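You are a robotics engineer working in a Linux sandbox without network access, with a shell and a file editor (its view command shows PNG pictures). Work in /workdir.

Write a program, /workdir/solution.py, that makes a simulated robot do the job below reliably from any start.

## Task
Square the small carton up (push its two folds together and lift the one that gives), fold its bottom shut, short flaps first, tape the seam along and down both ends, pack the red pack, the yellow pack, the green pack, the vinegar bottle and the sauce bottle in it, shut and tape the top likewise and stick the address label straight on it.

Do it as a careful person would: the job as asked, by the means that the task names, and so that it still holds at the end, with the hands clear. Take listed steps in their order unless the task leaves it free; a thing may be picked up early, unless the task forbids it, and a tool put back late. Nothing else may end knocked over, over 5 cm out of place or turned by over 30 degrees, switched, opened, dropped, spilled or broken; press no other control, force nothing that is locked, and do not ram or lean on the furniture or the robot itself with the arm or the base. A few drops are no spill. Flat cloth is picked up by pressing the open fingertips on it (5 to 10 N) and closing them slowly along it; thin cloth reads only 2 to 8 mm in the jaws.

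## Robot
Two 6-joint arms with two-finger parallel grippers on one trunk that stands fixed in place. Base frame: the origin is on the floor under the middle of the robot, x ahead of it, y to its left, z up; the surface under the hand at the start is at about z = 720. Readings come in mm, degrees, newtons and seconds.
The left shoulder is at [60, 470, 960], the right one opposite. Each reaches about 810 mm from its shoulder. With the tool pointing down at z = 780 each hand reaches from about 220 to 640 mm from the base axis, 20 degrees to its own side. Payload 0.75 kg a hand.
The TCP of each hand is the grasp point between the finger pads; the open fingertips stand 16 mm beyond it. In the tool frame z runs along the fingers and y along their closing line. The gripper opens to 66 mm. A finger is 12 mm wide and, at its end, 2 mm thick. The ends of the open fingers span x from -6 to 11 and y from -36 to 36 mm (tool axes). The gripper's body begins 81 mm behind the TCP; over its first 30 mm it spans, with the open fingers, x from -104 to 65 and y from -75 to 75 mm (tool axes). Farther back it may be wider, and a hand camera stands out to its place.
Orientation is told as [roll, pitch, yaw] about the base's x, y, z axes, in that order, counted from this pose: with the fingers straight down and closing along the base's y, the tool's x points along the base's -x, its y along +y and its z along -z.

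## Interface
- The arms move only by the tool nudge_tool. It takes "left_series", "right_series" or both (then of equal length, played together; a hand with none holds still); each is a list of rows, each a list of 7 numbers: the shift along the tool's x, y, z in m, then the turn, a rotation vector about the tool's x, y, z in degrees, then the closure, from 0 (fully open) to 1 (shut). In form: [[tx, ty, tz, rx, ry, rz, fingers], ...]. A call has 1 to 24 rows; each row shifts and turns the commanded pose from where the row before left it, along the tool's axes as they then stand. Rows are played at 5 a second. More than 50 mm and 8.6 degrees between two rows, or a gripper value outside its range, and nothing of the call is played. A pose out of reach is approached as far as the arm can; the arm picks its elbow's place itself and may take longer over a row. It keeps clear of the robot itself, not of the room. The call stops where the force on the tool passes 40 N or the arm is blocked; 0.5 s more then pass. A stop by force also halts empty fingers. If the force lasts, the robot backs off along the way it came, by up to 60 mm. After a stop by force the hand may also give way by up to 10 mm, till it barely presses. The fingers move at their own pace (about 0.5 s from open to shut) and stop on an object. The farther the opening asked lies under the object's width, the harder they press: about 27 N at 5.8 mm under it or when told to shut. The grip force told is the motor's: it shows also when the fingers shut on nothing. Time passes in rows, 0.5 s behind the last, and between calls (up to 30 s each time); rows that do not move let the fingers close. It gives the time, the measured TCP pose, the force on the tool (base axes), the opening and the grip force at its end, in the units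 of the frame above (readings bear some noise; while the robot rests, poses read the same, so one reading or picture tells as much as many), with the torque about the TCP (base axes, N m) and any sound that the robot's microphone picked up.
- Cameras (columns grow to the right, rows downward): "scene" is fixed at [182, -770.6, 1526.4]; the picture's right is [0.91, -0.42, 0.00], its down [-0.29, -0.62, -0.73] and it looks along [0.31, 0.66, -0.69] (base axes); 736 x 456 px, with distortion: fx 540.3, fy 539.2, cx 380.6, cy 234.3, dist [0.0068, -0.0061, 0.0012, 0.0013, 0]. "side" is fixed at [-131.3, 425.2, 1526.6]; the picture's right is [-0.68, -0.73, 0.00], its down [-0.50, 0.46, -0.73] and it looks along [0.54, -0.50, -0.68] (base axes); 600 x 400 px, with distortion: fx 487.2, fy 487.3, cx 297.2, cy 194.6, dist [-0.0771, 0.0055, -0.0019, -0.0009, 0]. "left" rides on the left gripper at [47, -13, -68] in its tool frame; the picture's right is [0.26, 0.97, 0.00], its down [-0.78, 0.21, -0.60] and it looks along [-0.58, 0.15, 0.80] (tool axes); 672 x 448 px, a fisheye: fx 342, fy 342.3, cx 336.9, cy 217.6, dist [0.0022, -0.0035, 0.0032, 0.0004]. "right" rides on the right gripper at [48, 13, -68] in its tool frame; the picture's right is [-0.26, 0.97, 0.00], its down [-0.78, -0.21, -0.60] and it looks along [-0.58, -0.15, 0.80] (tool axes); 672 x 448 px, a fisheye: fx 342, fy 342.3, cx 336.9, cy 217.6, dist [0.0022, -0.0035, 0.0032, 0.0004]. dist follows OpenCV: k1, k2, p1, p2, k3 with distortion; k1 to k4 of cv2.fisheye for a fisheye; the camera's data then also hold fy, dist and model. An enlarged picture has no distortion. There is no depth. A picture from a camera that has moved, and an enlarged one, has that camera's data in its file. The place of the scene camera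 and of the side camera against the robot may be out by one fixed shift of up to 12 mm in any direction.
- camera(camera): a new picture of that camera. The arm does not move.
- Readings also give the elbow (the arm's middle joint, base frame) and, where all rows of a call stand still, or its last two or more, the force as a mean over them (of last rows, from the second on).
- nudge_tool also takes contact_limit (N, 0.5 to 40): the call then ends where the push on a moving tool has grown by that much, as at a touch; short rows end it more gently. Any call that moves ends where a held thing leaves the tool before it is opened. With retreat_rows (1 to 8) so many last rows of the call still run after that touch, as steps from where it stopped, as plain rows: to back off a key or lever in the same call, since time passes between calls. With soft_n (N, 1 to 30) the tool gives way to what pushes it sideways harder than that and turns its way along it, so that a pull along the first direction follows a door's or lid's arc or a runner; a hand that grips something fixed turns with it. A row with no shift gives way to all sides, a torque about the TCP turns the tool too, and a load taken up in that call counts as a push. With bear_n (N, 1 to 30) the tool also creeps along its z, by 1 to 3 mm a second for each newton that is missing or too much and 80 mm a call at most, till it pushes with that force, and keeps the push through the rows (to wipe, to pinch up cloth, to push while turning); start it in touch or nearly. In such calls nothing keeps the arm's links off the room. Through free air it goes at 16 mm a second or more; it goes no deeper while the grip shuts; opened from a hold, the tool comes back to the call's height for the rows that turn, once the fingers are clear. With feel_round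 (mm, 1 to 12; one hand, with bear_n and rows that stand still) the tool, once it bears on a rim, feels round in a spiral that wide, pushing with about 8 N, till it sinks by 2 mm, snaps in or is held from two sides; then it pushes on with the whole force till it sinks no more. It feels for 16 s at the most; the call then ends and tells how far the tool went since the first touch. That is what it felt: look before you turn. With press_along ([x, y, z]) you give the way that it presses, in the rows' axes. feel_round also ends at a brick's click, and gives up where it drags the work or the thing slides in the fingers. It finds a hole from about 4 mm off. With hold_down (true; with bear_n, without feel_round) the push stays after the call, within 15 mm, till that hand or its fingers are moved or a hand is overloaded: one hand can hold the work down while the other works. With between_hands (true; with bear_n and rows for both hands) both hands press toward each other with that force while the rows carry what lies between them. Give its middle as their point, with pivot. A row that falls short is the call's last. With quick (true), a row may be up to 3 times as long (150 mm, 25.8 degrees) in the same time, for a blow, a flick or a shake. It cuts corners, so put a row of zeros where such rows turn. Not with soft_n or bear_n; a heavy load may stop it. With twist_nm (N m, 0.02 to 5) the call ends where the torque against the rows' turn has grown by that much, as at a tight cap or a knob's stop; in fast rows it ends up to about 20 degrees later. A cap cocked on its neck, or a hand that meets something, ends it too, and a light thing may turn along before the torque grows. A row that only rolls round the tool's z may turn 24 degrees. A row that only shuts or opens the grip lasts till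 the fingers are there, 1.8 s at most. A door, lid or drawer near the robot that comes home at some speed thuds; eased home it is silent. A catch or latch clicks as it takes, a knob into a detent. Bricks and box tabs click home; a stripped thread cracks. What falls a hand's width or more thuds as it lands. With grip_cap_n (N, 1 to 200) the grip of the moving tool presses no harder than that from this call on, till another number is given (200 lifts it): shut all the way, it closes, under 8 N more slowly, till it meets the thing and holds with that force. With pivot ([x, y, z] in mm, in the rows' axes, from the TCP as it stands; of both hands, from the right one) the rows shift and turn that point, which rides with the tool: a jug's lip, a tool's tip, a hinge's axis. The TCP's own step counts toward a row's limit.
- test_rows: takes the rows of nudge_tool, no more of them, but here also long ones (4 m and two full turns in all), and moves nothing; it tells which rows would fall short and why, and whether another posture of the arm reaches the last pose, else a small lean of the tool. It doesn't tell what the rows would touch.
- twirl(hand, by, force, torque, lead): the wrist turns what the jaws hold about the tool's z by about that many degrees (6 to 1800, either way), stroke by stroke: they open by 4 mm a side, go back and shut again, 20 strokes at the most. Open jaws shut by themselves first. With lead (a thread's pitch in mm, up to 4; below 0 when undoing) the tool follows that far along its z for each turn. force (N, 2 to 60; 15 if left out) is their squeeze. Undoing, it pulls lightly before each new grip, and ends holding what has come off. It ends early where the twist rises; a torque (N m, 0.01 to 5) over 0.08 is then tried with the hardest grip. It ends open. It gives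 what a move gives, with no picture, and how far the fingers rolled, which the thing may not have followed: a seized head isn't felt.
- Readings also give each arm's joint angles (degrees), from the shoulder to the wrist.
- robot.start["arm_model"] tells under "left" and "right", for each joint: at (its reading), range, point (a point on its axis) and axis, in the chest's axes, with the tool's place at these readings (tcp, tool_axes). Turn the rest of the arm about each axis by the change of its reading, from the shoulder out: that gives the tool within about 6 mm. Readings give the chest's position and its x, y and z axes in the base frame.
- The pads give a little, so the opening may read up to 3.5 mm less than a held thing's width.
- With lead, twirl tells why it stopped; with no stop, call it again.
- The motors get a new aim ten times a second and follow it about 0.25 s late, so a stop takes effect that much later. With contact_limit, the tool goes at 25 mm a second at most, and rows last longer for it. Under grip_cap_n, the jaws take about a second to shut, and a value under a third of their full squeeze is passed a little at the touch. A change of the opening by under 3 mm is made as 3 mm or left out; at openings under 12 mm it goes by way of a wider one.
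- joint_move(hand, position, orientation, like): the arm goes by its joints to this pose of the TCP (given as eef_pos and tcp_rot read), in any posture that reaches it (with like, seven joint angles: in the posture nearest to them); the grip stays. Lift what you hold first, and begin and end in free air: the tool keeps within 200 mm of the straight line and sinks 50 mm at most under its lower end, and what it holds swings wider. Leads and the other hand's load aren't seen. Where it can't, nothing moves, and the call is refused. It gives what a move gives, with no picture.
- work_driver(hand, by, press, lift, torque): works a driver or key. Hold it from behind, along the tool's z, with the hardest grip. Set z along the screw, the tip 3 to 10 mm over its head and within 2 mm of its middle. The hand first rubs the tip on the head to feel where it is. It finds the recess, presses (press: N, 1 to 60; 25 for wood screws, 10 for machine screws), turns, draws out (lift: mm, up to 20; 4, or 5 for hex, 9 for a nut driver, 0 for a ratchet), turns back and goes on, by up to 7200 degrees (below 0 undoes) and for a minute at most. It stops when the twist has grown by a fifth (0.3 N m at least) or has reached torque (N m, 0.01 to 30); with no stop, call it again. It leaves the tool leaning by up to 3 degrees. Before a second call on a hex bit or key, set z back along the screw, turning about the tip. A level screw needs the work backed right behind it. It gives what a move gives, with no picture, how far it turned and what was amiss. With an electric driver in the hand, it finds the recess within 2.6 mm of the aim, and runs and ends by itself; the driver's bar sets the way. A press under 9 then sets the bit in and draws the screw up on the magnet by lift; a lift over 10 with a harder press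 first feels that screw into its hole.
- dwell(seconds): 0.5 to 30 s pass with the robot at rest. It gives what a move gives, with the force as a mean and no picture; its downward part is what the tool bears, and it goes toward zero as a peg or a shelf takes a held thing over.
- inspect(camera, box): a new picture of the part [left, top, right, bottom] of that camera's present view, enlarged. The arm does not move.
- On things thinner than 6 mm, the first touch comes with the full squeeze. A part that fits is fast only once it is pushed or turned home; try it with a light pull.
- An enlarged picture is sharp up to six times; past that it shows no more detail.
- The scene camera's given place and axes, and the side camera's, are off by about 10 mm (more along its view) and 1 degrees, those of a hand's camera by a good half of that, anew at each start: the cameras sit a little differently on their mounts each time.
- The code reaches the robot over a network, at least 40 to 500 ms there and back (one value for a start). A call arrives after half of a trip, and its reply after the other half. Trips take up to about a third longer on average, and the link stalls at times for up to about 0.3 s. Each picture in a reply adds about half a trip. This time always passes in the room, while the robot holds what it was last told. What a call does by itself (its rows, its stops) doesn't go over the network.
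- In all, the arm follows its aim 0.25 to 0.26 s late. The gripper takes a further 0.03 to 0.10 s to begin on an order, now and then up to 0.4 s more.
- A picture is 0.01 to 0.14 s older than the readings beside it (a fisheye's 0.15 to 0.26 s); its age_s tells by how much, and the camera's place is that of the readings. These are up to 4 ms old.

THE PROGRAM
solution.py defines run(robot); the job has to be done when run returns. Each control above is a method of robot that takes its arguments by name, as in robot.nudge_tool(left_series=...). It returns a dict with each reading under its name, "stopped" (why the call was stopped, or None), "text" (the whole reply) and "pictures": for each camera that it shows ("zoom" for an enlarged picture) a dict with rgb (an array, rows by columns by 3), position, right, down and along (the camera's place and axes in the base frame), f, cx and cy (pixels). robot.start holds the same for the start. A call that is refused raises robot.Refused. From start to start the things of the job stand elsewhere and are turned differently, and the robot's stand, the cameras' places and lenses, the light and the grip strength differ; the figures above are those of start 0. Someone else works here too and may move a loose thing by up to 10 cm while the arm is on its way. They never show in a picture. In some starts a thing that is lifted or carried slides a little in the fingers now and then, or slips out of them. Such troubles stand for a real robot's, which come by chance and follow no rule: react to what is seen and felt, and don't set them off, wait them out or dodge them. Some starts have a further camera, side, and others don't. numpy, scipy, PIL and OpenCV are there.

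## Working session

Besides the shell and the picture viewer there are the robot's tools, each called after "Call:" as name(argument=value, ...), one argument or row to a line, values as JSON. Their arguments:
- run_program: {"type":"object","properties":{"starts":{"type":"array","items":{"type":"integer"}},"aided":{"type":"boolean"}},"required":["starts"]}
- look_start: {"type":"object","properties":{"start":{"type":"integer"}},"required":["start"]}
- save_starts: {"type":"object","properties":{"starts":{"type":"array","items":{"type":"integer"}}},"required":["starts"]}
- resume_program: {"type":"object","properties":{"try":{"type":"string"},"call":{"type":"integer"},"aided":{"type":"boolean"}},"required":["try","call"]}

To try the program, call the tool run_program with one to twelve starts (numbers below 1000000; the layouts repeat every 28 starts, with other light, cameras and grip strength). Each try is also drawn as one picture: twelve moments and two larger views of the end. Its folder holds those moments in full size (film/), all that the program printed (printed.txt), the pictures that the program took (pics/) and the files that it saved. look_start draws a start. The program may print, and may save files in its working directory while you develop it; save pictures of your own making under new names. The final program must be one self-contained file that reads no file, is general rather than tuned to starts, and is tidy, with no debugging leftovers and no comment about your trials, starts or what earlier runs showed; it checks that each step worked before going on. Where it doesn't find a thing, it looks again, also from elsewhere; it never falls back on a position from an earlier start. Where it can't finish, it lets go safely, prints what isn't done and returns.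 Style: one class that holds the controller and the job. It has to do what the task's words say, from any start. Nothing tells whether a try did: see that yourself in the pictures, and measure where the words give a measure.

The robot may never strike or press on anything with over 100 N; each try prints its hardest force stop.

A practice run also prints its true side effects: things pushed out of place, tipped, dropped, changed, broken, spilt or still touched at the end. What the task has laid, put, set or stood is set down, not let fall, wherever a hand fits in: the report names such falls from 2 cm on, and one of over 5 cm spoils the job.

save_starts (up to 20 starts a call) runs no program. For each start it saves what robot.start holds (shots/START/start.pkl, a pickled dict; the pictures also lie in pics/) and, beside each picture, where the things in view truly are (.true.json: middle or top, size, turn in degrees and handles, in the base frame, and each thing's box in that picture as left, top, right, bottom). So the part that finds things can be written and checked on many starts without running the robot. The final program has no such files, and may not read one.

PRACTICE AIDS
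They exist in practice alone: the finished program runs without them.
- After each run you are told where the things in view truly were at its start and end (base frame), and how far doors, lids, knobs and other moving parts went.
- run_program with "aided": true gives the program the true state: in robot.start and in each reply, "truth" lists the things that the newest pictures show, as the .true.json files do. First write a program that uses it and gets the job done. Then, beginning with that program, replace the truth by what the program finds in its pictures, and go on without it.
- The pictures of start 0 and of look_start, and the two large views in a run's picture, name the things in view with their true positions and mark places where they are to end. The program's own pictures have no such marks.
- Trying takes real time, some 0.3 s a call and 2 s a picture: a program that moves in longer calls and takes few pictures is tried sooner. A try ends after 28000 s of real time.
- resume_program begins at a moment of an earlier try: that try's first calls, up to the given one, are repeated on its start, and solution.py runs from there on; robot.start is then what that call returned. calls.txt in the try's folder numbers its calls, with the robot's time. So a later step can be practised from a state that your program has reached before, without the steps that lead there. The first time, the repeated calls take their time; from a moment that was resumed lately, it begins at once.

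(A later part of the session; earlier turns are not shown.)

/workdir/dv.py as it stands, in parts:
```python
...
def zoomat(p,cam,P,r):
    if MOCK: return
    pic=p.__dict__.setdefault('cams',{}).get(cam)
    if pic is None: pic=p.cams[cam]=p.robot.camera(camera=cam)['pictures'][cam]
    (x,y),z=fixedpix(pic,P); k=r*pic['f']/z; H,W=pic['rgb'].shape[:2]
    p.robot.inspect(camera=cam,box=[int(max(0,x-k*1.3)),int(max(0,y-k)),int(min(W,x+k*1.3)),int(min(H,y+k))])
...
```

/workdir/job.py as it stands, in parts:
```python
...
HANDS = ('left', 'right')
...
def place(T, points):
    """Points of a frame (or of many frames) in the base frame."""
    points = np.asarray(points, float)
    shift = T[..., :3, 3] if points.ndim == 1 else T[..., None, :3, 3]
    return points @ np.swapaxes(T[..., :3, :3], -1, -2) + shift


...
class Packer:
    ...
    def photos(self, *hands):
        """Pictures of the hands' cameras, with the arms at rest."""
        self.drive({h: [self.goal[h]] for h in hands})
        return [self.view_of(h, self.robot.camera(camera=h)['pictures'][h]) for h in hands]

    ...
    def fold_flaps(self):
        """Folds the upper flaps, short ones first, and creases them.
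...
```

```bash
cd /workdir; sed -n '126,150p' runs/110_start240/log.txt | cut -c1-130; sed -n '253,277p' runs/110_start240/log.txt | cut -c1-130 | tail -14; sed -n '391,414p' runs/110_start241/log.txt | cut -c1-130;  sed -n '348,371p' runs/110_start244/log.txt | cut -c1-130; ls runs/110_start240/pics/*.png | xargs -n1 basename | sort -n | awk -F_ '$1>380 && $1<680' | tr '\n' ' '
```

```text
   grip 0.26 [-1.1  0.2 -1.4] [-0.1  1.3  0. ]
      297 [150  12  82   0   0] 0 roller [148.9   1.   12.9] F [ 1  0 -2] w 21.8 | 360, -160, 864] -45 90
      298 [134  12  82   0   0] 0 roller [133.2  -1.5   7.7] F [ 1  7 -3] w 21.8 | 360, -160, 864] -45 90
      299 [124  12  82  -6   0] 5 roller [106.8   2.1   7.7] F [ 6  7 -3] w 23.6 | 360, -160, 864] -45 90 heard: rip
      300 [124  56  82  -8   0] 6 roller [104.7  -1.8  48.8] F [ 9  1 -7] w 23.8 | 359, -160, 864] -45 90 heard: rip
      301 [124  72  82  -3   0] 6 roller [105.7   2.   73.2] F [ 0 -5 -7] w 23.4 | 359, -160, 864] -45 90 heard: rip
      302 [122  88  82   0   0] 0 roller [121.5  -0.4  88.4] F [-1 -6 -8] w 22.0 | 360, -160, 864] -45 90
      303 [98 90 82  0  0] 0 roller [96.9 -2.4 86.6] F [ 2  7 -1] w 22.0 | 360, -160, 864] -45 90
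      304 [97 83 82  0 -7] -2 roller [97.7  0.6 86.2] F [1 5 5] w 22.0 | 360, -160, 864] -45 90 heard: rip
      305 [ 94  83  82   0 -11] -3 roller [96.  -1.9 86. ] F [1 0 2] w 22.0 | 360, -160, 864] -45 90
      306 [ 67  83  81   0 -11] -3 roller [71.1 -2.  85.5] F [2 5 6] w 22.0 | 360, -160, 864] -45 90 heard: rip
      307 [ 40  83  78   0 -11] -3 roller [40.  -1.2 85.7] F [1 3 5] w 22.0 | 360, -160, 864] -45 90 heard: rip
      314 [ 38  83  78   0 -11] -3 roller [39.3 -0.8 85.8] F [ 0 -3  3] w 22.0 | 360, -159, 864] -45 90
      315 [  5  83  67   0 -11] -3 roller [ 2.8  2.4 82.6] F [ 3 -5  5] w 22.1 | 360, -159, 864] -45 90 heard: rip
      316 [-30  83  56   0 -11] 1 roller [-37.4  -0.9  75.6] F [ 3 -4  4] w 23.0 | 360, -159, 864] -45 90 heard: rip
      317 [-62  83  47   0 -10] 2 roller [-68.5   0.2  72.2] F [ 4 -4  3] w 23.0 | 360, -159, 864] -45 90 heard: rip
      318 [-98  83  37   0  -9] 5 roller [-102.7    2.8   68.3] F [ 7 -5  2] w 23.2 | 360, -159, 864] -45 90 heard: rip
      319 [-116   83   32    0   -1] 5 roller [-119.9    0.5   79.4] F [ 7 -7 -6] w 21.8 | 360, -159, 864] -45 90
      320 [-131   70   30    0    0] 0 roller [-131.3    0.2   72.3] F [ 5 -6 -5] w 22.0 | 360, -159, 864] -45 90
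      321 [-128   58   30    1    0] 0 roller [-128.1   -0.    59.1] F [ 5 -7 -5] w 22.0 | 360, -159, 864] -45 90
      322 [-124   55   30    7    0] 3 roller [-117.3   -0.1   55.9] F [-15  10  -3] w 23.2 | 360, -159, 864] -45 90 heard: snap, 
      323 [-124   52   30    8    0] 4 roller [-116.3    0.2   56.4] F [-16   9  -2] w 23.6 | 360, -159, 864] -44 90
      324 [-124    6   30    8    0] 6 roller [-113.3   -1.2    9.9] F [-12   4  -2] w 24.3 | 360, -159, 864] -44 90 heard: rip
silence 45
      325 [-124    8   38    7    0] 10 roller [-108.5   -0.6   13.5] F [-13   8  -4] w 25.0 | 360, -159, 864] -44 90
      548 [ 40  83  78   0 -11] -4 roller [38.1 -2.4 86.2] F [1 0 6] w 22.0 | 359, -162, 864] -44 90 heard: rip
      555 [ 38  83  78   0 -11] -4 roller [37.6  0.3 85.9] F [ 0 -4  7] w 22.0 | 360, -161, 864] -44 90
      556 [  5  83  67   0 -11] -3 roller [ 2.8  0.5 82.3] F [ 3 -4  5] w 22.1 | 360, -161, 864] -44 90 heard: rip
      557 [-30  83  56   0 -11] 0 roller [-38.   -0.1  76. ] F [ 4 -5  4] w 23.0 | 360, -161, 864] -44 90 heard: rip
      558 [-62  83  47   0 -10] 1 roller [-68.6   2.9  72.5] F [ 5 -5  4] w 23.0 | 360, -161, 864] -44 90 heard: rip
      559 [-98  83  37   0  -9] 3 roller [-104.5    1.6   68.3] F [ 6 -6  3] w 23.2 | 360, -161, 864] -44 90 heard: rip
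      560 [-116   83   32    0   -1] 3 roller [-118.7    0.6   80.6] F [ 8 -7 -6] w 22.0 | 360, -161, 864] -44 90 heard: rip
      561 [-131   70   30    0    0] 0 roller [-132.7   -0.3   71.8] F [ 5 -5 -6] w 22.0 | 360, -161, 864] -44 90
      562 [-128   58   30    1    0] 0 roller [-128.     1.4   59.7] F [-2  1 -5] w 22.0 | 360, -161, 864] -44 90
      563 [-124   55   30    7    0] 3 roller [-116.2   -1.    57.8] F [-16   9  -3] w 23.6 | 360, -161, 864] -44 90 heard: rip
      564 [-124   52   30    8    0] 6 roller [-113.6   -1.    57.5] F [-17   8  -2] w 24.3 | 360, -161, 864] -44 90
      565 [-124    6   30    8    0] 8 roller [-110.8   -1.6   18.2] F [-8  0 -2] w 25.0 | 360, -161, 864] -44 90 heard: rip
silence 43
      566 [-124    8   38    7    0] 11 roller [-106.3   -1.1   16.6] F [-14   6  -3] w 25.7 | 361, -161, 864] -44 90 heard: snap
   grip 0.25 [-1.3 -0.3  7.5] [ 0.1 -2.6 -0. ]
      1028 [150  12  82   0   0] 0 roller [152.8  -0.5  18.7] F [ 1  0 -2] w 21.8 | [435, -49, 790] -42 90
      1029 [134  12  82   0   0] 0 roller [135.5  -0.2  13.6] F [ 2  6 -4] w 21.8 | [435, -49, 790] -42 90
      1030 [124  12  82  -6   0] -2 roller [117.3   0.1  11. ] F [ 7  6 -3] w 22.2 | [435, -49, 790] -42 90 heard: rip
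      1031 [124  56  82  -8   0] -1 roller [112.5  -0.3  54.4] F [ 8  2 -8] w 22.8 | [435, -49, 790] -42 90 heard: rip
      1032 [124  72  82  -3   0] -1 roller [114.6   3.4  73.4] F [ 1  1 -6] w 22.5 | [435, -49, 790] -42 90
      1033 [122  88  82   0   0] 0 roller [124.7  -1.3  90.7] F [ 1  1 -7] w 21.8 | [435, -49, 790] -42 90
      1034 [98 90 82  0  0] 0 roller [101.5   0.   91.5] F [ 2  6 -4] w 21.8 | [435, -49, 790] -42 90
      1035 [97 83 82  0 -7] -1 roller [101.   -0.7  84.6] F [1 5 3] w 21.8 | [435, -49, 790] -42 90 heard: rip
      1036 [ 94  83  82   0 -11] -2 roller [99.4 -2.1 84.5] F [1 3 3] w 21.8 | [435, -49, 790] -42 90
      1037 [ 67  83  81   0 -11] -2 roller [73.1 -1.4 84.4] F [3 5 3] w 21.8 | [435, -49, 790] -42 90 heard: rip
      1038 [ 40  83  78   0 -11] -2 roller [42.3  0.1 84.8] F [1 4 2] w 21.8 | [435, -49, 790] -42 90 heard: rip
      1045 [ 38  83  78   0 -11] -3 roller [40.1 -3.  84.9] F [2 0 2] w 21.8 | [435, -49, 790] -42 90
      1046 [  5  83  67   0 -11] -4 roller [ 1.9  2.6 84.5] F [ 1 -3  3] w 21.8 | [435, -49, 790] -42 90 heard: rip
      1047 [-30  83  56   0 -11] -4 roller [-33.6   2.6  82. ] F [ 3 -4  5] w 21.8 | [435, -49, 790] -42 90
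      1048 [-62  83  47   0 -10] -5 roller [-71.3   3.4  80.2] F [ 4 -4  3] w 21.8 | [435, -49, 790] -42 90
      1049 [-98  83  37   0  -9] -3 roller [-106.8    1.7   76.9] F [ 4 -4  3] w 22.0 | [435, -49, 790] -42 90 heard: snap
      1050 [-116   83   32    0   -1] -3 roller [-118.8   -0.    82.6] F [ 6 -5 -4] w 21.8 | [435, -49, 790] -42 90
      1051 [-131   70   30    0    0] 0 roller [-131.2    0.    73.7] F [ 6 -6 -4] w 21.8 | [435, -49, 790] -42 90
      1052 [-128   58   30    1    0] 0 roller [-127.8    1.3   63.5] F [-3  0 -2] w 21.8 | [435, -49, 790] -42 90
      1053 [-124   55   30    7    0] 2 roller [-117.7   -3.    62.7] F [-13   5  -5] w 22.5 | [435, -49, 790] -42 90 heard: rip
      1054 [-124   52   30    8    0] 4 roller [-116.4   -2.3   61.7] F [-13   5  -5] w 22.8 | [435, -49, 790] -42 90
      1055 [-124    6   30    8    0] 4 roller [-116.2   -0.5   20.5] F [-8 -1  0] w 22.8 | [435, -49, 790] -42 90
silence 147
   grip 0.22 [-1.4 -0.1  7.2] [ 0.1 -2.8  0. ]
      892 [150  12  82   0   0] 0 roller [150.1  -1.9  14.7] F [-1  0 -2] w 21.7 | [425, -91, 790] -42 90
      893 [134  12  82   0   0] 0 roller [135.1   0.1  11.3] F [ 2  5 -4] w 21.7 | [425, -91, 790] -42 90
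      894 [124  12  82  -6   0] -1 roller [115.5  -0.3  10.9] F [ 9  4 -4] w 22.4 | [425, -91, 790] -42 90 heard: rip
      895 [124  56  82  -8   0] 1 roller [110.1   0.2  54.6] F [ 8  1 -7] w 22.8 | [425, -91, 790] -42 90
      896 [124  72  82  -3   0] 1 roller [110.9   2.3  72.6] F [ 2  2 -6] w 22.6 | [425, -91, 790] -42 90
      897 [122  88  82   0   0] 0 roller [122.6  -0.1  88.7] F [ 1  2 -6] w 21.7 | [425, -91, 790] -42 90
      898 [98 90 82  0  0] 0 roller [98.1 -1.1 90.1] F [ 2  5 -3] w 21.7 | [425, -91, 790] -42 90
      899 [97 83 82  0 -7] -2 roller [99.2  0.7 86.3] F [1 3 7] w 21.7 | [425, -91, 790] -42 90 heard: snap, rip
      900 [ 94  83  82   0 -11] -3 roller [96.7 -1.8 86. ] F [3 4 4] w 21.7 | [425, -91, 790] -42 90
      901 [ 67  83  81   0 -11] -3 roller [69.4 -4.  86.1] F [2 4 5] w 21.7 | [425, -91, 790] -42 90 heard: rip
      902 [ 40  83  78   0 -11] -4 roller [41.2 -2.1 85.9] F [1 4 6] w 21.7 | [425, -91, 790] -42 90 heard: rip
      909 [ 38  83  78   0 -11] -4 roller [39.2 -1.7 86.1] F [ 1 -3  1] w 21.7 | [425, -91, 790] -42 90
      910 [  5  83  67   0 -11] -4 roller [ 3.7  2.2 85. ] F [ 3 -3  5] w 21.7 | [425, -91, 790] -42 90 heard: rip
      911 [-30  83  56   0 -11] -5 roller [-35.7   3.1  83.4] F [ 3 -3  5] w 21.7 | [425, -91, 790] -42 90 heard: rip
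      912 [-62  83  47   0 -10] -6 roller [-69.6   3.1  81.5] F [ 4 -3  4] w 21.8 | [425, -91, 790] -42 90 heard: rip
      913 [-98  83  37   0  -9] -5 roller [-106.9    1.5   79. ] F [ 4 -3  3] w 21.8 | [425, -91, 790] -42 90 heard: rip
      914 [-116   83   32    0   -1] -5 roller [-118.5    0.1   82.6] F [ 3 -4 -5] w 21.7 | [425, -91, 790] -42 90
      915 [-131   70   30    0    0] 0 roller [-131.6    0.9   72.3] F [ 4 -4 -4] w 21.7 | [425, -91, 790] -42 90
      916 [-128   58   30    1    0] 0 roller [-129.7   -1.    62. ] F [-3  0 -2] w 21.7 | [425, -91, 790] -42 90
      917 [-124   55   30    7    0] 1 roller [-119.6   -1.8   61.6] F [-12   4  -5] w 22.8 | [425, -91, 790] -42 90 heard: rip
      918 [-124   52   30    8    0] 3 roller [-117.3   -1.4   61.6] F [-11   2  -4] w 22.9 | [425, -91, 790] -42 90
      919 [-124    6   30    8    0] 4 roller [-116.8   -0.5   19. ] F [-9  0 -1] w 23.0 | [425, -91, 790] -42 90 heard: rip
silence 103
399_left.png 400_right.png 404_left.png 405_right.png 413_left.png 414_right.png 419_right.png 423_right.png 432_right.png 444_left.png 460_left.png 527_left.png 528_right.png 531_left.png 532_right.png 541_left.png 542_right.png 546_right.png 550_right.png 558_right.png 570_left.png 587_left.png 647_left.png 648_right.png 654_left.png 655_right.png 678_left.png 679_right.png 
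```

```bash
cd /workdir; cat > /tmp/snaps.py <<'E'
import re,glob,sys
for f in sorted(glob.glob('runs/10[2-8]_*/log.txt')+glob.glob('runs/11*/log.txt')):
    L=open(f).read().split('\n'); cur=None; out=[]
    for l in L:
        if l.startswith('   grip '):
            if cur is None or cur['done']:
                cur=dict(snaps=[],done=False,sil=None,taped=[],grip=None,cut=None); out.append(cur)
            cur['grip']=re.findall(r'-?\d+\.?\d*',l)[1:]
        m=re.match(r'\s+\d+ \[([^\]]*)\] (-?\d+) roller \[([^\]]*)\]',l)
        if m and cur:
            w=[int(x) for x in m.group(1).split()]
            if 'snap' in l:
                if cur['done']: cur['cut']=cur['cut'] or (w[2],w[0])
                else: cur['snaps'].append((w[:3],m.group(3)))
        if l.startswith('silence') and cur: cur['sil']=int(l.split()[1]); cur['done']=True
        if l.startswith('taped') and cur: cur['taped'].append(l[6:])
    for c in out:
        if c['snaps'] or (c['sil'] or 0)>=85 or not c['cut'] or len(c['taped'])>1 or '-v' in sys.argv: print(f.split('/')[1],'grip',c['grip'][0],c['grip'][2],c['grip'][4],'sil',c['sil'],'cut',c['cut'],c['taped'],c['snaps'])
    tot=globals().get('tot',0)+len(out)
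print(tot)
E
python3 /tmp/snaps.py
```

```text
102_start1 grip 2.7 8.7 -2.9 sil None cut None ['[1.  1.  0.7]', '[1.  1.  0.9]'] [([-124, 10, 46], '-102.8   -2.8   17.6'), ([-124, 8, 38], '-109.1   -2.6   14.2'), ([-136, 116, 62], '-131.     0.9  113.2')]
102_start11 grip -0.8 8. -1.6 sil None cut None ['[1. 1. 1.]', '[1. 1. 1.]'] [([-124, 10, 46], '-112.8   -3.4   17.8'), ([-124, 10, 46], '-109.8   -1.8   18. ')]
102_start16 grip 5.3 -2.7 1.4 sil None cut None ['[1. 1. 1.]', '[1. 1. 1.]'] [([-136, 116, 62], '-133.2   -1.5  111.1'), ([-124, 8, 38], '-106.7   -2.6   16.9'), ([-142, 14, 52], '-140.4   -1.1   13.6')]
102_start17 grip -2.9 10. -3.7 sil None cut None ['[0.6 0.  1. ]', '[0.9 0.  0. ]'] [([-116, 83, 32], '-117.9    0.9   83.6'), ([-98, 83, 37], '-102.3    1.7   69.7')]
102_start2 grip -3.7 13. -3.7 sil None cut None ['[1.  1.  0.4]'] [([-124, 10, 46], '-97.   -2.5  16.9')]
102_start21 grip -0.7 6.1 -1.5 sil None cut None ['[1. 1. 1.]', '[1. 1. 1.]', '[1.  1.  0.9]'] [([-124, 10, 46], '-111.    -1.8   20.2'), ([-124, 6, 30], '-113.7    0.6   17.7'), ([-124, 10, 46], '-109.8   -0.7   21.8'), ([-124, 8, 38], '-112.5   -2.    17.3'), ([-142, 14, 52], '-139.2    1.5   15.1')]
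102_start25 grip 0.7 -8.1 2.8 sil None cut None ['[1. 1. 1.]', '[1. 1. 1.]'] [([-124, 10, 46], '-114.6   -2.1   18.2'), ([-124, 8, 38], '-114.8   -3.5    9.7'), ([-136, 116, 62], '-131.1    1.4  111.6'), ([-124, 8, 38], '-113.7   -3.3   11.8'), ([-142, 14, 52], '-136.3    0.6    9. '), ([-136, 116, 62], '-132.7    3.   112.5')]
102_start6 grip 0.9 13.4 -3.2 sil None cut None ['[1. 1. 1.]'] [([-124, 10, 46], '-109.8   -3.1   18.6')]
102_start8 grip -0.5 11.2 -2. sil None cut None ['[1. 1. 1.]'] [([-124, 10, 46], '-109.8   -0.2   20.3')]
102_start9 grip 0.6 -6.9 2.1 sil None cut None [] []
103_start17 grip -4.3 10.4 -2.9 sil None cut None [] [([14, 83, 70], '13.3  0.3 85.3')]
107_start196 grip -0.2 11.9 -3.2 sil 60 cut (46, -124) ['[1. 1. 1.]'] [([-124, 6, 30], '-114.7    0.1   18.1')]
107_start206 grip -3.3 -20.9 0.7 sil 53 cut (46, -124) ['[1. 1. 1.]'] [([-124, 6, 30], '-112.9   -0.7   15.9')]
107_start208 grip -0.2 9.6 -2.8 sil 49 cut (46, -124) ['[1. 1. 1.]'] [([-124, 6, 30], '-120.6   -0.8   16.8')]
107_start213 grip -5.8 3.7 -9.6 sil None cut None [] []
110_start224 grip 1.7 11.3 -3.4 sil 60 cut (46, -124) ['[1. 1. 1.]'] [([-124, 6, 30], '-115.8   -0.5   16.1')]
110_start240 grip -1.1 -1.4 1.3 sil 45 cut (62, -136) ['[1.  0.4 1. ]', '[1.  0.4 1. ]'] [([-124, 55, 30], '-117.3   -0.1   55.9')]
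110_start240 grip -2.3 -3.3 1.2 sil 44 cut (38, -124) ['[1.  0.4 1. ]', '[1.  0.4 1. ]'] [([-124, 55, 30], '-115.4   -0.8   57.9')]
110_start241 grip -1.3 7.5 -2.6 sil 147 cut (46, -124) [] [([-98, 83, 37], '-106.8    1.7   76.9')]
110_start244 grip -1.4 7.2 -2.8 sil 103 cut (38, -124) [] [([97, 83, 82], '99.2  0.7 86.3')]
76
```

```bash
cd /workdir; grep -n -i -E "ROLLER|GUN" src/b_const.py src/d_shapes.py src/e_models.py | head -20
```

```text
src/b_const.py:23:          'label': ((100, 114, 4), (0, 0, 0)), 'gun': ((307, 125, 58), (0, 0, 29)),
src/b_const.py:28:# The tape gun lies on its side; x runs from the handle to the roller.
src/b_const.py:29:ROLLER = np.array([140.5, -49.5, 29])
src/b_const.py:30:# The roller's way round the box, part by part: u, z, the handle's slope, and the push along u and z.
src/b_const.py:42:# How far the roller gives across the handle (mm/N) as the gun shifts between the pads.
src/b_const.py:43:GUN_GIVE = 1.6
src/d_shapes.py:13:GUN_POINTS = np.concatenate([block_points((-153, -22), (-29, -5), (14, 44), 30),
src/e_models.py:30:          'gun': [('red', cuboid((-148, -21), (-27.2, -6.8), (15, 42.5))),
src/e_models.py:37:        **dict.fromkeys(('gun', 'label'), np.arange(-180, 180, 5)),
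src/e_models.py:41:                 'flat carton': 0.26, 'label': 0.25, 'gun': 0.14, 'box': 0.18}
```

```bash
cd /workdir; tools/sol <<'E'
class D(Dev):
    def note(s,tag,hands=HANDS,frame=None):
        Dev.note(s,tag,hands,frame)
        if isinstance(tag,tuple) and tag[0]=='long':
            s.k=getattr(s,'k',0)+1
            if s.k==10:
                c=place(frame,(0,0,80))
                for cam in ('scene','side'):
                    try: zoomat(s,cam,c,110)
                    except Exception as e: print(cam,e)
                s.photos('left','right'); print(s.robot.last['truth']); raise SystemExit
@guard
def run(robot):
    d=D(robot,'/workdir/runs/110_start235/s3.pkl')
    try: d.fold_flaps()
    except SystemExit: pass
E
```

```text
(no output)
```

Call:
resume_program(
  try="110_start235",
  call=153,
  aided=true,
)

```text
start 235: the program ran to its end; ended at 344 s after 74 calls; force stops 0; side effects: sampler back bottom is still touched; sampler front bottom is still touched; picture: runs/111_start235/film.png
truly, at the start (base frame, mm): small carton middle [480.0, -29.0, 722.0], turned -87.0 degrees; red pack middle [507.0, 184.0, 782.0], turned -17.0 degrees; small carton inside top [418.0, -32.0, 798.0], turned -87.0 degrees; yellow pack middle [525.0, 257.0, 782.0], turned -14.0 degrees; green pack middle [544.0, 330.0, 782.0], turned -11.0 degrees; vinegar bottle middle [606.0, 190.0, 772.0], turned -14.0 degrees; sauce bottle middle [628.0, 277.0, 772.0], turned -14.0 degrees; address label middle [454.0, -372.0, 795.0], turned -85.0 degrees; small carton left bottom flap middle [376.0, 2.0, 728.0], turned to 0.0 degrees (shut 90.0, open 0.0); sampler tray middle [564.0, 247.0, 727.0], turned -14.0 degrees; small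 carton front bottom flap middle [374.0, -34.0, 722.0], turned to 0.0 degrees (shut 90.0, open 0.0); small carton left wall middle [478.0, 6.0, 728.0], turned to 2.0 degrees (shut 90.0, open 0.0); small carton back bottom flap middle [380.0, -183.0, 731.0], turned to 0.0 degrees (shut 90.0, open 0.0); small carton right bottom flap middle [386.0, -218.0, 724.0], turned to -0.0 degrees (shut 90.0, open 0.0); small carton left top flap middle [581.0, 11.0, 728.0], turned to 0.0 degrees (shut 90.0, open 0.0); small carton back wall middle [487.0, -179.0, 731.0], turned to 178.0 degrees (shut 90.0, open 0.0)
truly, at the end (base frame, mm): small carton middle [323.0, -150.0, 864.0], turned -42.0 degrees; red pack middle [507.0, 184.0, 782.0], turned -17.0 degrees; small carton inside top [375.0, -93.0, 926.0], turned -42.0 degrees; yellow pack middle [525.0, 257.0, 782.0], turned -14.0 degrees; green pack middle [544.0, 330.0, 782.0], turned -11.0 degrees; vinegar bottle middle [606.0, 190.0, 772.0], turned -14.0 degrees; sauce bottle middle [628.0, 277.0, 772.0], turned -14.0 degrees; address label middle [454.0, -372.0, 795.0], turned -85.0 degrees; small carton back bottom flap middle [403.0, -66.0, 932.0], turned to 90.3 degrees (shut 90.0, open 0.0); small carton front bottom flap middle [336.0, -136.0, 965.0], turned to 29.9 degrees (shut 90.0, open 0.0); small carton left bottom flap middle [321.0, -45.0, 928.0], turned to 90.0 degrees (shut 90.0, open 0.0); small carton right bottom flap middle [432.0, -142.0, 928.0], turned to 90.0 degrees (shut 90.0, open 0.0); small carton back wall middle [429.0, -38.0, 864.0], turned to 91.6 degrees (shut 90.0, open 0.0); small carton left wall middle [293.0, -19.0, 864.0], turned to 88.4 degrees (shut 90.0, open 0.0); small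 carton right wall middle [460.0, -168.0, 864.0], turned to 88.4 degrees (shut 90.0, open 0.0); small carton left top flap middle [293.0, -19.0, 761.0], turned to 0.0 degrees (shut 90.0, open 0.0)
truly, parts that move: small carton left bottom flap turns from 90 (shut) to 0 (open) degrees: 0 at the start, 0 to 100.1 on the way, 90 at the end; small carton front bottom flap turns from 90 (shut) to 0 (open) degrees: 0 at the start, 0 to 47.1 on the way, 29.9 at the end; small carton left wall turns from 90 (shut) to 0 (open) degrees: 2 at the start, 2 to 135 on the way, 88.4 at the end; small carton back bottom flap turns from 90 (shut) to 0 (open) degrees: 0 at the start, 0 to 90.3 on the way, 90.3 at the end; small carton right bottom flap turns from 90 (shut) to 0 (open) degrees: -0 at the start, -0 to 99 on the way, 90 at the end; small carton left top flap turns from 90 (shut) to 0 (open) degrees: 0 at the start, 0 to 0 on the way, 0 at the end; small carton back wall turns from 90 (shut) to 0 (open) degrees: 178 at the start, 45 to 178 on the way, 91.6 at the end; bench scale tare button slides from 0 (shut) to 2 (open) mm: -0 at the start, -0 to -0 on the way, -0 at the end
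```

```bash
cd /workdir; cut -c1-170 runs/111_start235/log.txt | head -32; sed -n '66,80p' runs/110_start237/log.txt | cut -c1-170; sed -n '76,92p' runs/110_start241/log.txt | cut -c1-170
```

```text
room 15 0
   saw box [160, 161] 0.20 at [382 -86 862] -39 moved [-0.3 -0.6 -2.7] -0.0 err [ 7.9  3.3 -2.5] 1.5 sh 4 [-1 -2 -1  0 -3 -2  0 -2] | lw:87 rw:87
      177 short l e[ 0.1 -1.1 -0.6] F[ 3 -2  5] r e[3.5 0.1 2.4] F[2 2 6] | lbf:100 lw:88 rbf:98 rw:88 c[326, -149, 864] -41 90
      187 ('roll', 72) l e[-0.7 -5.1  2.5] F[-6  2 16] r e[-0.3  4.3  2.2] F[ 0 -5 15] | bbf:24 fbf:27 lbf:95 lw:88 rbf:96 rw:88 c[325, -148, 864] -41 90
      188 ('roll', 82) l e[-1.1 -7.8  2. ] F[-3  2 14] r e[-0.3  3.4  1.4] F[ 0 -4 14] | bbf:34 fbf:36 lbf:95 lw:88 rbf:95 rw:88 c[324, -150, 864] -41 90
      189 ('roll', 89) l e[-1.5 -8.   0.8] F[ 0  1 14] r e[-0.1  4.1  0.6] F[ 0 -4 13] | bbf:41 fbf:43 lbf:95 lw:88 rbf:96 rw:88 c[324, -149, 864] -42 90
      190 ('roll', 95) l e[-1.6 -7.1  0.5] F[-4  2 14] r e[-0.   3.7  0.4] F[-1 -4 11] | bbf:45 fbf:47 lbf:96 lw:88 rbf:96 rw:88 c[324, -149, 864] -42 90
      194 out l e[ 0.9 -0.3  1.3] F[ 1 -1 -2] r e[-0.   4.2  0.5] F[ 0 -3 11] | bbf:20 fbf:47 lbf:88 lw:88 rbf:96 rw:88 c[324, -149, 864] -42 90
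      201 ('long', 23, 19, 1) l e[1.7 2.8 3.6] F[-5  2  0] | bbf:21 fbf:47 lbf:88 lw:88 rbf:96 rw:88 c[325, -149, 864] -42 90
      202 ('long', 30, 26, 1) l e[2.4 3.6 1.4] F[-4  3  2] | bbf:28 fbf:47 lbf:88 lw:88 rbf:96 rw:88 c[325, -149, 864] -42 90
      203 ('long', 37, 30, 3) l e[ 4.1  8.2 -1.6] F[1 4 4] | bbf:33 fbf:47 lbf:88 lw:88 rbf:96 rw:88 c[324, -149, 864] -42 90
      204 ('long', 41, 37, 3) l e[ 3.2  7.9 -4.9] F[-1  4  5] | bbf:40 fbf:47 lbf:88 lw:88 rbf:96 rw:88 c[324, -149, 864] -42 90
      205 ('long', 48, 47, 3) l e[ 2.3  7.9 -6.8] F[ 4  3 10] | bbf:51 fbf:47 lbf:88 lw:88 rbf:96 rw:88 c[324, -149, 864] -42 90
      206 ('long', 57, 62, 2) l e[ 1.7  7.  -9.2] F[ 5  0 10] | bbf:67 fbf:47 lbf:88 lw:88 rbf:96 rw:88 c[324, -149, 864] -42 90
      207 ('long', 66, 70, 1) l e[ 1.7  8.4 -7.8] F[4 0 9] | bbf:76 fbf:47 lbf:88 lw:88 rbf:96 rw:88 c[324, -149, 864] -42 90
      208 ('long', 75, 81, 0) l e[ 1.6  9.3 -7.3] F[3 2 8] | bbf:87 fbf:47 lbf:89 lw:88 rbf:96 rw:88 c[324, -149, 864] -42 90
      209 ('long', 84, 84, -1) l e[ 2.1 10.  -1.5] F[-2  4 13] | bbf:90 btf:1 fbf:47 lbf:90 lw:88 rbf:96 rw:88 c[324, -149, 864] -42 90
      210 flat l e[2.1 5.6 3.6] F[ 1  0 18] r e[-0.4  4.3  0.9] F[ 0 -2 14] | bbf:90 fbf:47 lbf:90 lw:88 rbf:96 rw:88 c[323, -150, 864] -42 90
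      214 out l e[1.8 4.6 3.6] F[ 1  1 20] r e[ 0.5  1.6 -6.4] F[-1 -1 -2] | bbf:90 fbf:26 lbf:90 lw:88 rbf:90 rw:88 c[323, -150, 864] -42 90
      220 ('long', 23, 23, 1) r e[-1.  -0.5 -0. ] F[-2 -6  1] | bbf:90 fbf:30 lbf:90 lw:88 rbf:90 rw:88 c[323, -150, 864] -42 90
[{'name': 'small carton', 'centre': [323.0, -150.0, 864.0], 'size': [220.0, 136.0, 4.0], 'yaw': -42.0, 'tilt': 90, 'foot_top_z': [796.0, 932.0]}, {'name': 'red pack', 'ce
      176 ('long', 36, 33, 2) l e[ 1.5  4.6 -3.5] F[-2  3  5] | bbf:38 fbf:41 lbf:88 lw:88 rbf:97 rw:88 c[286, -156, 864] -41 90
      177 ('long', 44, 47, 1) l e[ 0.7  2.6 -7. ] F[-2  4  6] | bbf:51 fbf:41 lbf:88 lw:88 rbf:97 rw:88 c[286, -156, 864] -41 90
      178 ('long', 53, 60, 0) l e[-0.5  3.1 -9.9] F[1 1 8] | bbf:63 fbf:42 lbf:88 lw:88 rbf:97 rw:88 c[286, -156, 864] -41 90
      179 ('long', 62, 66, -1) l e[-0.5  5.6 -6.8] F[1 1 7] | bbf:68 fbf:42 lbf:88 lw:88 rbf:97 rw:88 c[286, -156, 864] -41 90
      180 ('long', 71, 78, -3) l e[-0.4  5.5 -7.7] F[0 1 7] | bbf:78 fbf:42 lbf:88 lw:88 rbf:97 rw:88 c[286, -156, 864] -41 90
      181 ('long', 80, 85, -4) l e[ 0.4  5.7 -4.7] F[-1  1  8] | bbf:84 fbf:42 lbf:89 lw:88 rbf:97 rw:88 c[286, -156, 864] -41 90
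      182 flat l e[-0.9 -0.2 -1.8] F[ 7 -1 14] r e[ 2.2  3.8 -2.4] F[ 2 -1 10] | bbf:90 btf:2 fbf:42 lbf:90 lw:88 rbf:97 rw:88 c[286, -156, 864] -41 90
      186 out l e[-1.1  0.8 -1.7] F[ 6 -2 15] r e[ 0.4  0.8 -1.4] F[ 0  1 -4] | bbf:90 btf:3 fbf:22 lbf:90 lw:88 rbf:90 rw:88 c[286, -155, 864] -41 90
      192 ('long', 23, 24, -1) r e[-0.6  1.   1. ] F[-1 -3 -1] | bbf:90 btf:3 fbf:22 lbf:90 lw:88 rbf:90 rw:88 c[286, -155, 864] -41 90
      193 ('long', 32, 33, -2) r e[-0.5  0.2 -1.1] F[ 0 -5  0] | bbf:90 btf:3 fbf:28 lbf:90 lw:88 rbf:90 rw:88 c[287, -155, 864] -41 90
      194 ('long', 41, 41, -2) r e[-0.3 -0.4 -1.2] F[ 0 -6  4] | bbf:90 btf:4 fbf:37 lbf:90 lw:88 rbf:90 rw:88 c[287, -154, 864] -41 90
      195 ('long', 50, 51, -4) r e[-0.6  1.  -0.5] F[ 0 -5  6] | bbf:90 btf:4 fbf:47 lbf:90 lw:88 rbf:90 rw:88 c[288, -154, 864] -41 90
      196 ('long', 59, 59, -3) r e[-0.2  0.9  1. ] F[-1 -5  7] | bbf:90 btf:4 fbf:56 lbf:90 lw:88 rbf:90 rw:88 c[288, -154, 864] -41 90
      197 ('long', 68, 67, -2) r e[-0.3  1.6  1.7] F[ 0 -3  6] | bbf:90 btf:4 fbf:65 lbf:90 lw:88 rbf:90 rw:88 c[288, -154, 864] -41 90
      198 ('long', 77, 77, -2) r e[-0.8  0.8  0.3] F[0 2 8] | bbf:90 btf:4 fbf:77 lbf:90 lw:88 rbf:90 rw:88 c[287, -154, 864] -41 90
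      202 ('long', 34, 29, 3) l e[ 1.1  5.6 -1.3] F[-6  5  1] | bbf:34 fbf:46 lbf:88 lw:89 rbf:97 rw:89 c[327, -147, 864] -41 90
      203 ('long', 40, 37, 3) l e[ 0.3  5.3 -2.5] F[-3  5  6] | bbf:42 fbf:46 lbf:88 lw:89 rbf:97 rw:89 c[327, -147, 864] -41 90
      204 ('long', 48, 52, 3) l e[-1.7  3.6 -8.3] F[1 2 7] | bbf:58 fbf:46 lbf:88 lw:89 rbf:97 rw:89 c[327, -147, 864] -41 90
      205 ('long', 57, 61, 1) l e[-1.9  5.2 -8.1] F[1 1 9] | bbf:67 fbf:46 lbf:88 lw:89 rbf:97 rw:89 c[327, -147, 864] -41 90
      206 ('long', 66, 69, 1) l e[-1.7  6.8 -6.1] F[-1  1  9] | bbf:75 fbf:46 lbf:88 lw:89 rbf:97 rw:89 c[327, -147, 864] -41 90
      207 ('long', 75, 78, 0) l e[-0.9  7.4 -4.6] F[-1  1  8] | bbf:84 fbf:46 lbf:89 lw:89 rbf:97 rw:89 c[327, -147, 864] -41 90
      208 ('long', 84, 85, -1) l e[-0.4  7.3 -1.7] F[-2  3 13] | bbf:90 fbf:46 lbf:90 lw:89 rbf:97 rw:89 c[327, -147, 864] -41 90
      209 flat l e[-0.4  2.9  3.4] F[ 0  0 20] r e[ 3.5  2.3 -0.6] F[ 1 -1 12] | bbf:90 btf:1 fbf:46 lbf:90 lw:89 rbf:96 rw:89 c[326, -147, 864] -41 90
      213 out l e[-0.5  3.1  3.5] F[ 0  0 21] r e[ 1.2 -0.3 -3.9] F[-4 -4 -2] | bbf:90 btf:1 fbf:25 lbf:90 lw:89 rbf:90 rw:89 c[327, -147, 864] -41 90
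      218 ('long', 23, 23, 0) r e[1.4 0.7 1.7] F[-2 -6 -1] | bbf:90 btf:1 fbf:28 lbf:90 lw:89 rbf:90 rw:89 c[327, -147, 864] -41 90
      219 ('long', 32, 33, -1) r e[ 1.3  0.3 -0.3] F[-2 -6  2] | bbf:90 btf:2 fbf:38 lbf:90 lw:89 rbf:90 rw:89 c[327, -147, 864] -41 90
      220 ('long', 41, 42, -2) r e[ 1.7  0.7 -1. ] F[-1 -6  3] | bbf:90 btf:2 fbf:47 lbf:90 lw:89 rbf:90 rw:89 c[327, -147, 864] -41 90
      221 ('long', 50, 51, -4) r e[ 1.7  0.5 -0.9] F[ 0 -5  6] | bbf:90 btf:2 fbf:56 lbf:90 lw:89 rbf:90 rw:89 c[327, -146, 864] -41 90
      222 ('long', 59, 60, -4) r e[ 2.   0.2 -1.1] F[-1 -6  4] | bbf:90 btf:2 fbf:65 lbf:90 lw:89 rbf:90 rw:89 c[327, -146, 864] -41 90
      223 ('long', 68, 67, -3) r e[ 2.3 -0.   1.2] F[-1 -7  6] | bbf:90 btf:2 fbf:71 lbf:90 lw:89 rbf:90 rw:89 c[328, -146, 864] -41 90
      224 ('long', 77, 77, -3) r e[1.9 0.6 0.2] F[1 0 8] | bbf:90 btf:3 fbf:81 lbf:90 lw:89 rbf:90 rw:89 c[328, -146, 864] -41 90
      225 ('long', 86, 86, -3) r e[ 1.9  0.6 -0.2] F[1 0 8] | bbf:90 btf:3 fbf:90 lbf:90 lw:89 rbf:90 rw:89 c[328, -146, 864] -41 90
```

```bash
cd /workdir; for r in 107_start196 107_start206 107_start208 110_start224; do echo $r; grep -E "   grip |tail|\[-12[45] .*snap|\[-124 +(55|52|6) " runs/$r/log.txt | cut -c1-140 | sed 's/|.*\] -4[0-9] 90//; s/|.*\] -3[0-9] 90//'; done
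```

```text
107_start196
   grip 0.24 [-1.3 -0.1  8.1] [ 0.1 -2.7  0. ]
      292 [-124   55   30    7    0] 2 roller [-118.    -1.9   55.8] F [-13   6  -4] w 23.1  heard: rip
      293 [-124   52   30    8    0] 3 roller [-117.4   -0.3   54.9] F [-15   7  -5] w 23.1 
      294 [-124    6   30    8    0] 4 roller [-116.6    0.7   16.2] F [-8  0 -2] w 23.4  heard: rip
   tail [331] 5777777777777776100
   tail [332] 0866665666666568100
   grip 0.22 [-0.2 -0.1 11.9] [ 0.1 -3.2  0. ]
      937 [-124   55   30    7    0] 4 roller [-116.    -1.7   61.9] F [-10   4  -6] w 23.1  heard: rip
      938 [-124   52   30    8    0] 5 roller [-115.5   -1.    61.3] F [-11   1  -5] w 23.1 
      939 [-124    6   30    8    0] 6 roller [-114.7    0.1   18.1] F [-9  0 -1] w 23.1  heard: rip, snap, rip
      941 [-124   10   46    7    0] 7 roller [-111.2    0.7   22.1] F [-11   3  -4] w 23.1  heard: snap, rip, snap
   tail [976] 5666666666666665100
   tail [977] 1999999999998986100
107_start206
   grip 0.27 [-1.4 -0.3  9.4] [ 0.1 -2.6 -0. ]
      291 [-124   55   30    7    0] 1 roller [-119.5   -0.8   60. ] F [-14   6  -4] w 23.0  heard: rip
      292 [-124   52   30    8    0] 2 roller [-118.7   -0.9   58.9] F [-17   6  -3] w 23.0 
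      293 [-124    6   30    8    0] 2 roller [-118.4   -0.3   20. ] F [-9  0 -2] w 23.1  heard: rip
      295 [-124   10   46    7    0] 5 roller [-112.3   -0.3   21.5] F [-15   5  -3] w 23.5  heard: snap
   tail [328] 7556656666576666610
   tail [329] 0356565666455548211
   grip 0.21 [ -3.3  -0.2 -20.9] [ 0.1  0.7 -0. ]
      939 [-124   55   30    7    0] 5 roller [-114.3   -0.9   61.2] F [-11   4  -5] w 23.2  heard: rip
      940 [-124   52   30    8    0] 7 roller [-113.2   -0.9   60.1] F [-12   4  -5] w 23.4 
      941 [-124    6   30    8    0] 8 roller [-112.9   -0.7   15.9] F [-9  0 -1] w 23.4  heard: rip, snap, rip
      943 [-124   10   46    7    0] 9 roller [-109.6    1.9   21.6] F [-12   3  -2] w 23.5  heard: snap
   tail [971] 8676666666665555651
   tail [972] 0589999999999997111
107_start208
   grip 0.26 [-0.9 -0.4  6.6] [ 0.1 -2.3 -0. ]
      316 [-124   55   30    7    0] -1 roller [-122.6   -1.8   57.8] F [-17   6  -3] w 22.3  heard: rip
      317 [-124   52   30    8    0] 0 roller [-120.2   -0.5   57.6] F [-1 -4 -5] w 22.3 
      318 [-124    6   30    8    0] 2 roller [-118.    -1.2   17.3] F [-7  0 -2] w 22.8  heard: rip
      320 [-124   10   46    7    0] 3 roller [-115.3   -2.2   17.3] F [-14   5  -3] w 22.8  heard: snap
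   tail [351] 7866666666666677400
   tail [352] 0954345546543457111
   grip 0.24 [-0.2 -0.2  9.6] [ 0.1 -2.8  0. ]
      945 [-124   55   30    7    0] 0 roller [-121.8   -1.    57.7] F [-12   4  -6] w 22.8  heard: rip
      946 [-124   52   30    8    0] 0 roller [-120.9   -0.8   57.5] F [-8  0 -4] w 23.0 
      947 [-124    6   30    8    0] 0 roller [-120.6   -0.8   16.8] F [-9  0 -2] w 23.0  heard: rip, snap, rip
      949 [-124   10   46    7    0] 2 roller [-115.3    2.2   22.3] F [-11   5  -3] w 23.0  heard: snap
   tail [982] 6755455454445545300
   tail [983] 0877877878686787211
110_start224
   grip 0.26 [ 1.7 -0.1 11.4] [ 0.  -3.5  0. ]
      305 [-124   55   30    7    0] 2 roller [-118.9   -2.2   55. ] F [-14   6  -4] w 23.1  heard: rip
      306 [-124   52   30    8    0] 2 roller [-118.1   -0.1   54.9] F [-16   6  -4] w 23.1 
      307 [-124    6   30    8    0] 3 roller [-117.8   -0.6   15.1] F [-9  1 -2] w 23.1  heard: rip
   tail [345] 4666666677677777300
   tail [346] 0455655655555558100
   grip 0.24 [ 1.7 -0.1 11.3] [ 0.  -3.4  0. ]
      957 [-124   55   30    7    0] 1 roller [-119.9   -0.8   60.3] F [-10   3  -5] w 22.4  heard: rip
      958 [-124   52   30    8    0] 3 roller [-116.8   -0.6   60.7] F [-9  2 -4] w 22.8 
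      959 [-124    6   30    8    0] 4 roller [-115.8   -0.5   16.1] F [-10  -1  -2] w 23.1  heard: rip, snap, rip
      961 [-124   10   46    7    0] 6 roller [-111.6    0.6   20.6] F [-12   4  -4] w 23.1  heard: snap, rip, snap
   tail [996] 7866666666666666300
   tail [997] 079999999999999711?
```

```bash
cd /workdir; cp -r src /tmp/src_109; cat tools/sub.py; grep -n "straddle\|flap_strokes\|GUN_GIVE\|firmness\|silence" src/*.py dv.py mock.py | cut -c1-150; sed -n 24,44p src/b_const.py
```

```text
def sub(f,a,b,n=1):
    f='/workdir/'+f; s=open(f).read(); assert s.count(a)>=1,(f,a); open(f,'w').write(s.replace(a,b) if n==0 else s.replace(a,b,n))
def cut(f,a,b,new=''):
    f='/workdir/'+f; s=open(f).read(); i=s.index(a); j=s.index(b,i) if b else len(s); open(f,'w').write(s[:i]+new+s[j:])
src/b_const.py:43:GUN_GIVE = 1.6
src/m_carry.py:141:        ways = [(h, stroke) for h in HANDS for stroke in self.flap_strokes(h)]
src/m_control.py:14:        self.sunk, self.aside, self.silence, self.firmness, self.laying = 0.0, 0.0, [0.0], 1.0, None
src/m_flaps.py:20:    def straddle(hand, roll):
src/m_flaps.py:26:    def flap_strokes(self, hand):
src/m_flaps.py:29:                [pose(90 * Z) @ self.straddle(hand, 35), *(self.straddle(hand, roll) for roll in (35, 65, 95)),
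src/m_flaps.py:30:                 self.straddle(hand, 62) @ pose(-80 * Z)],
src/m_flaps.py:48:        self.come_down({h: pose(32 * Z) @ box @ self.straddle(h, 35) for h in HANDS}, 60, OPENING)
src/m_flaps.py:49:        self.move({h: box @ self.straddle(h, 35) for h in HANDS}, rows=7, push=dict.fromkeys(HANDS, (-13 * Z, TIP)))
src/m_flaps.py:52:            self.move({h: box @ self.straddle(h, roll) for h in HANDS}, rows=4,
src/m_flaps.py:56:    def leave_straddle(self, box, hand, roll):
src/m_flaps.py:57:        self.move({hand: box @ self.straddle(hand, roll)}, rows=5, push={hand: (-6 * Z, TIP)})
src/m_flaps.py:58:        self.move({hand: pose(4 * Z) @ box @ self.straddle(hand, roll)}, rows=3, push={hand: NO_PUSH})
src/m_flaps.py:100:                self.leave_straddle(box, hand, 62)
src/m_tape.py:38:            force, gun = self.firmness * box[:3, :3] @ [stop[3], 0, stop[4]], box @ self.gun_on_box([stop])[0]
src/m_tape.py:41:            target = pose(self.sunk * inward + self.aside * across + GUN_GIVE * (force @ gun[:3, 1]) * gun[:3, 1])
src/m_tape.py:51:            self.silence.append(0 if 'rip' in self.heard else self.silence[-1] + far)
src/m_tape.py:87:        self.silence = [0.0]
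src/m_tape.py:95:        unbroken = max(self.silence) < 85
src/m_tape.py:96:        print('silence', round(max(self.silence)))  # dev
src/m_tape.py:106:            self.firmness = 1.15
dv.py:85:        if MOCK: s.silence=[0]
          'flat carton': ((370, 286, 13), (0, 0, 6.5)), 'box': ((226, 156, 288), (0, 0, 0)),
          'card': ((200, 430, 40), (100, 0, 20)), 'card top': ((200, 430, 300), (160, 0, 150)),
          'far side': ((400, 2000, 300), (740, 0, 150))}

# The tape gun lies on its side; x runs from the handle to the roller.
ROLLER = np.array([140.5, -49.5, 29])
# The roller's way round the box, part by part: u, z, the handle's slope, and the push along u and z.
TAPE_WAY = {'show': [(175, 135, 82, 0, 0), (152, 100, 82, 0, 0)],
            'stick': [(150, 12, 82, 0, 0), (134, 12, 82, 0, 0), (124, 12, 82, -6, 0), (124, 14, 82, -8, 0),
                      (124, 18, 82, -10, 0), (124, 24, 82, -12, 0)],
            'up': [(124, 56, 82, -8, 0), (124, 72, 82, -3, 0), (122, 88, 82, 0, 0), (98, 90, 82, 0, 0)],
            'along': [(97, 83, 82, 0, -7), (94, 83, 82, 0, -11), (67, 83, 81, 0, -11), (40, 83, 78, 0, -11)],
            'on': [(38, 83, 78, 0, -11), (5, 83, 67, 0, -11), (-30, 83, 56, 0, -11), (-62, 83, 47, 0, -10),
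                   (-98, 83, 37, 0, -9), (-116, 83, 32, 0, -1), (-131, 70, 30, 0, 0)],
            'down': [(-128, 58, 30, 1, 0), (-124, 55, 30, 7, 0), (-124, 52, 30, 8, 0), (-124, 6, 30, 8, 0)],
            'cut': [(-124, 8, 38, 7, 0), (-124, 10, 46, 7, 0), (-124, 12, 52, 8, 0), (-125, 12, 58, 9, 0)],
            'off': [(-142, 14, 52, 0, 0), (-146, 70, 54, 0, 0), (-136, 116, 62, 0, 0)],
            'back': [(0, 130, 72, 0, 0), (120, 140, 80, 0, 0)]}
# How far the roller gives across the handle (mm/N) as the gun shifts between the pads.
GUN_GIVE = 1.6
```

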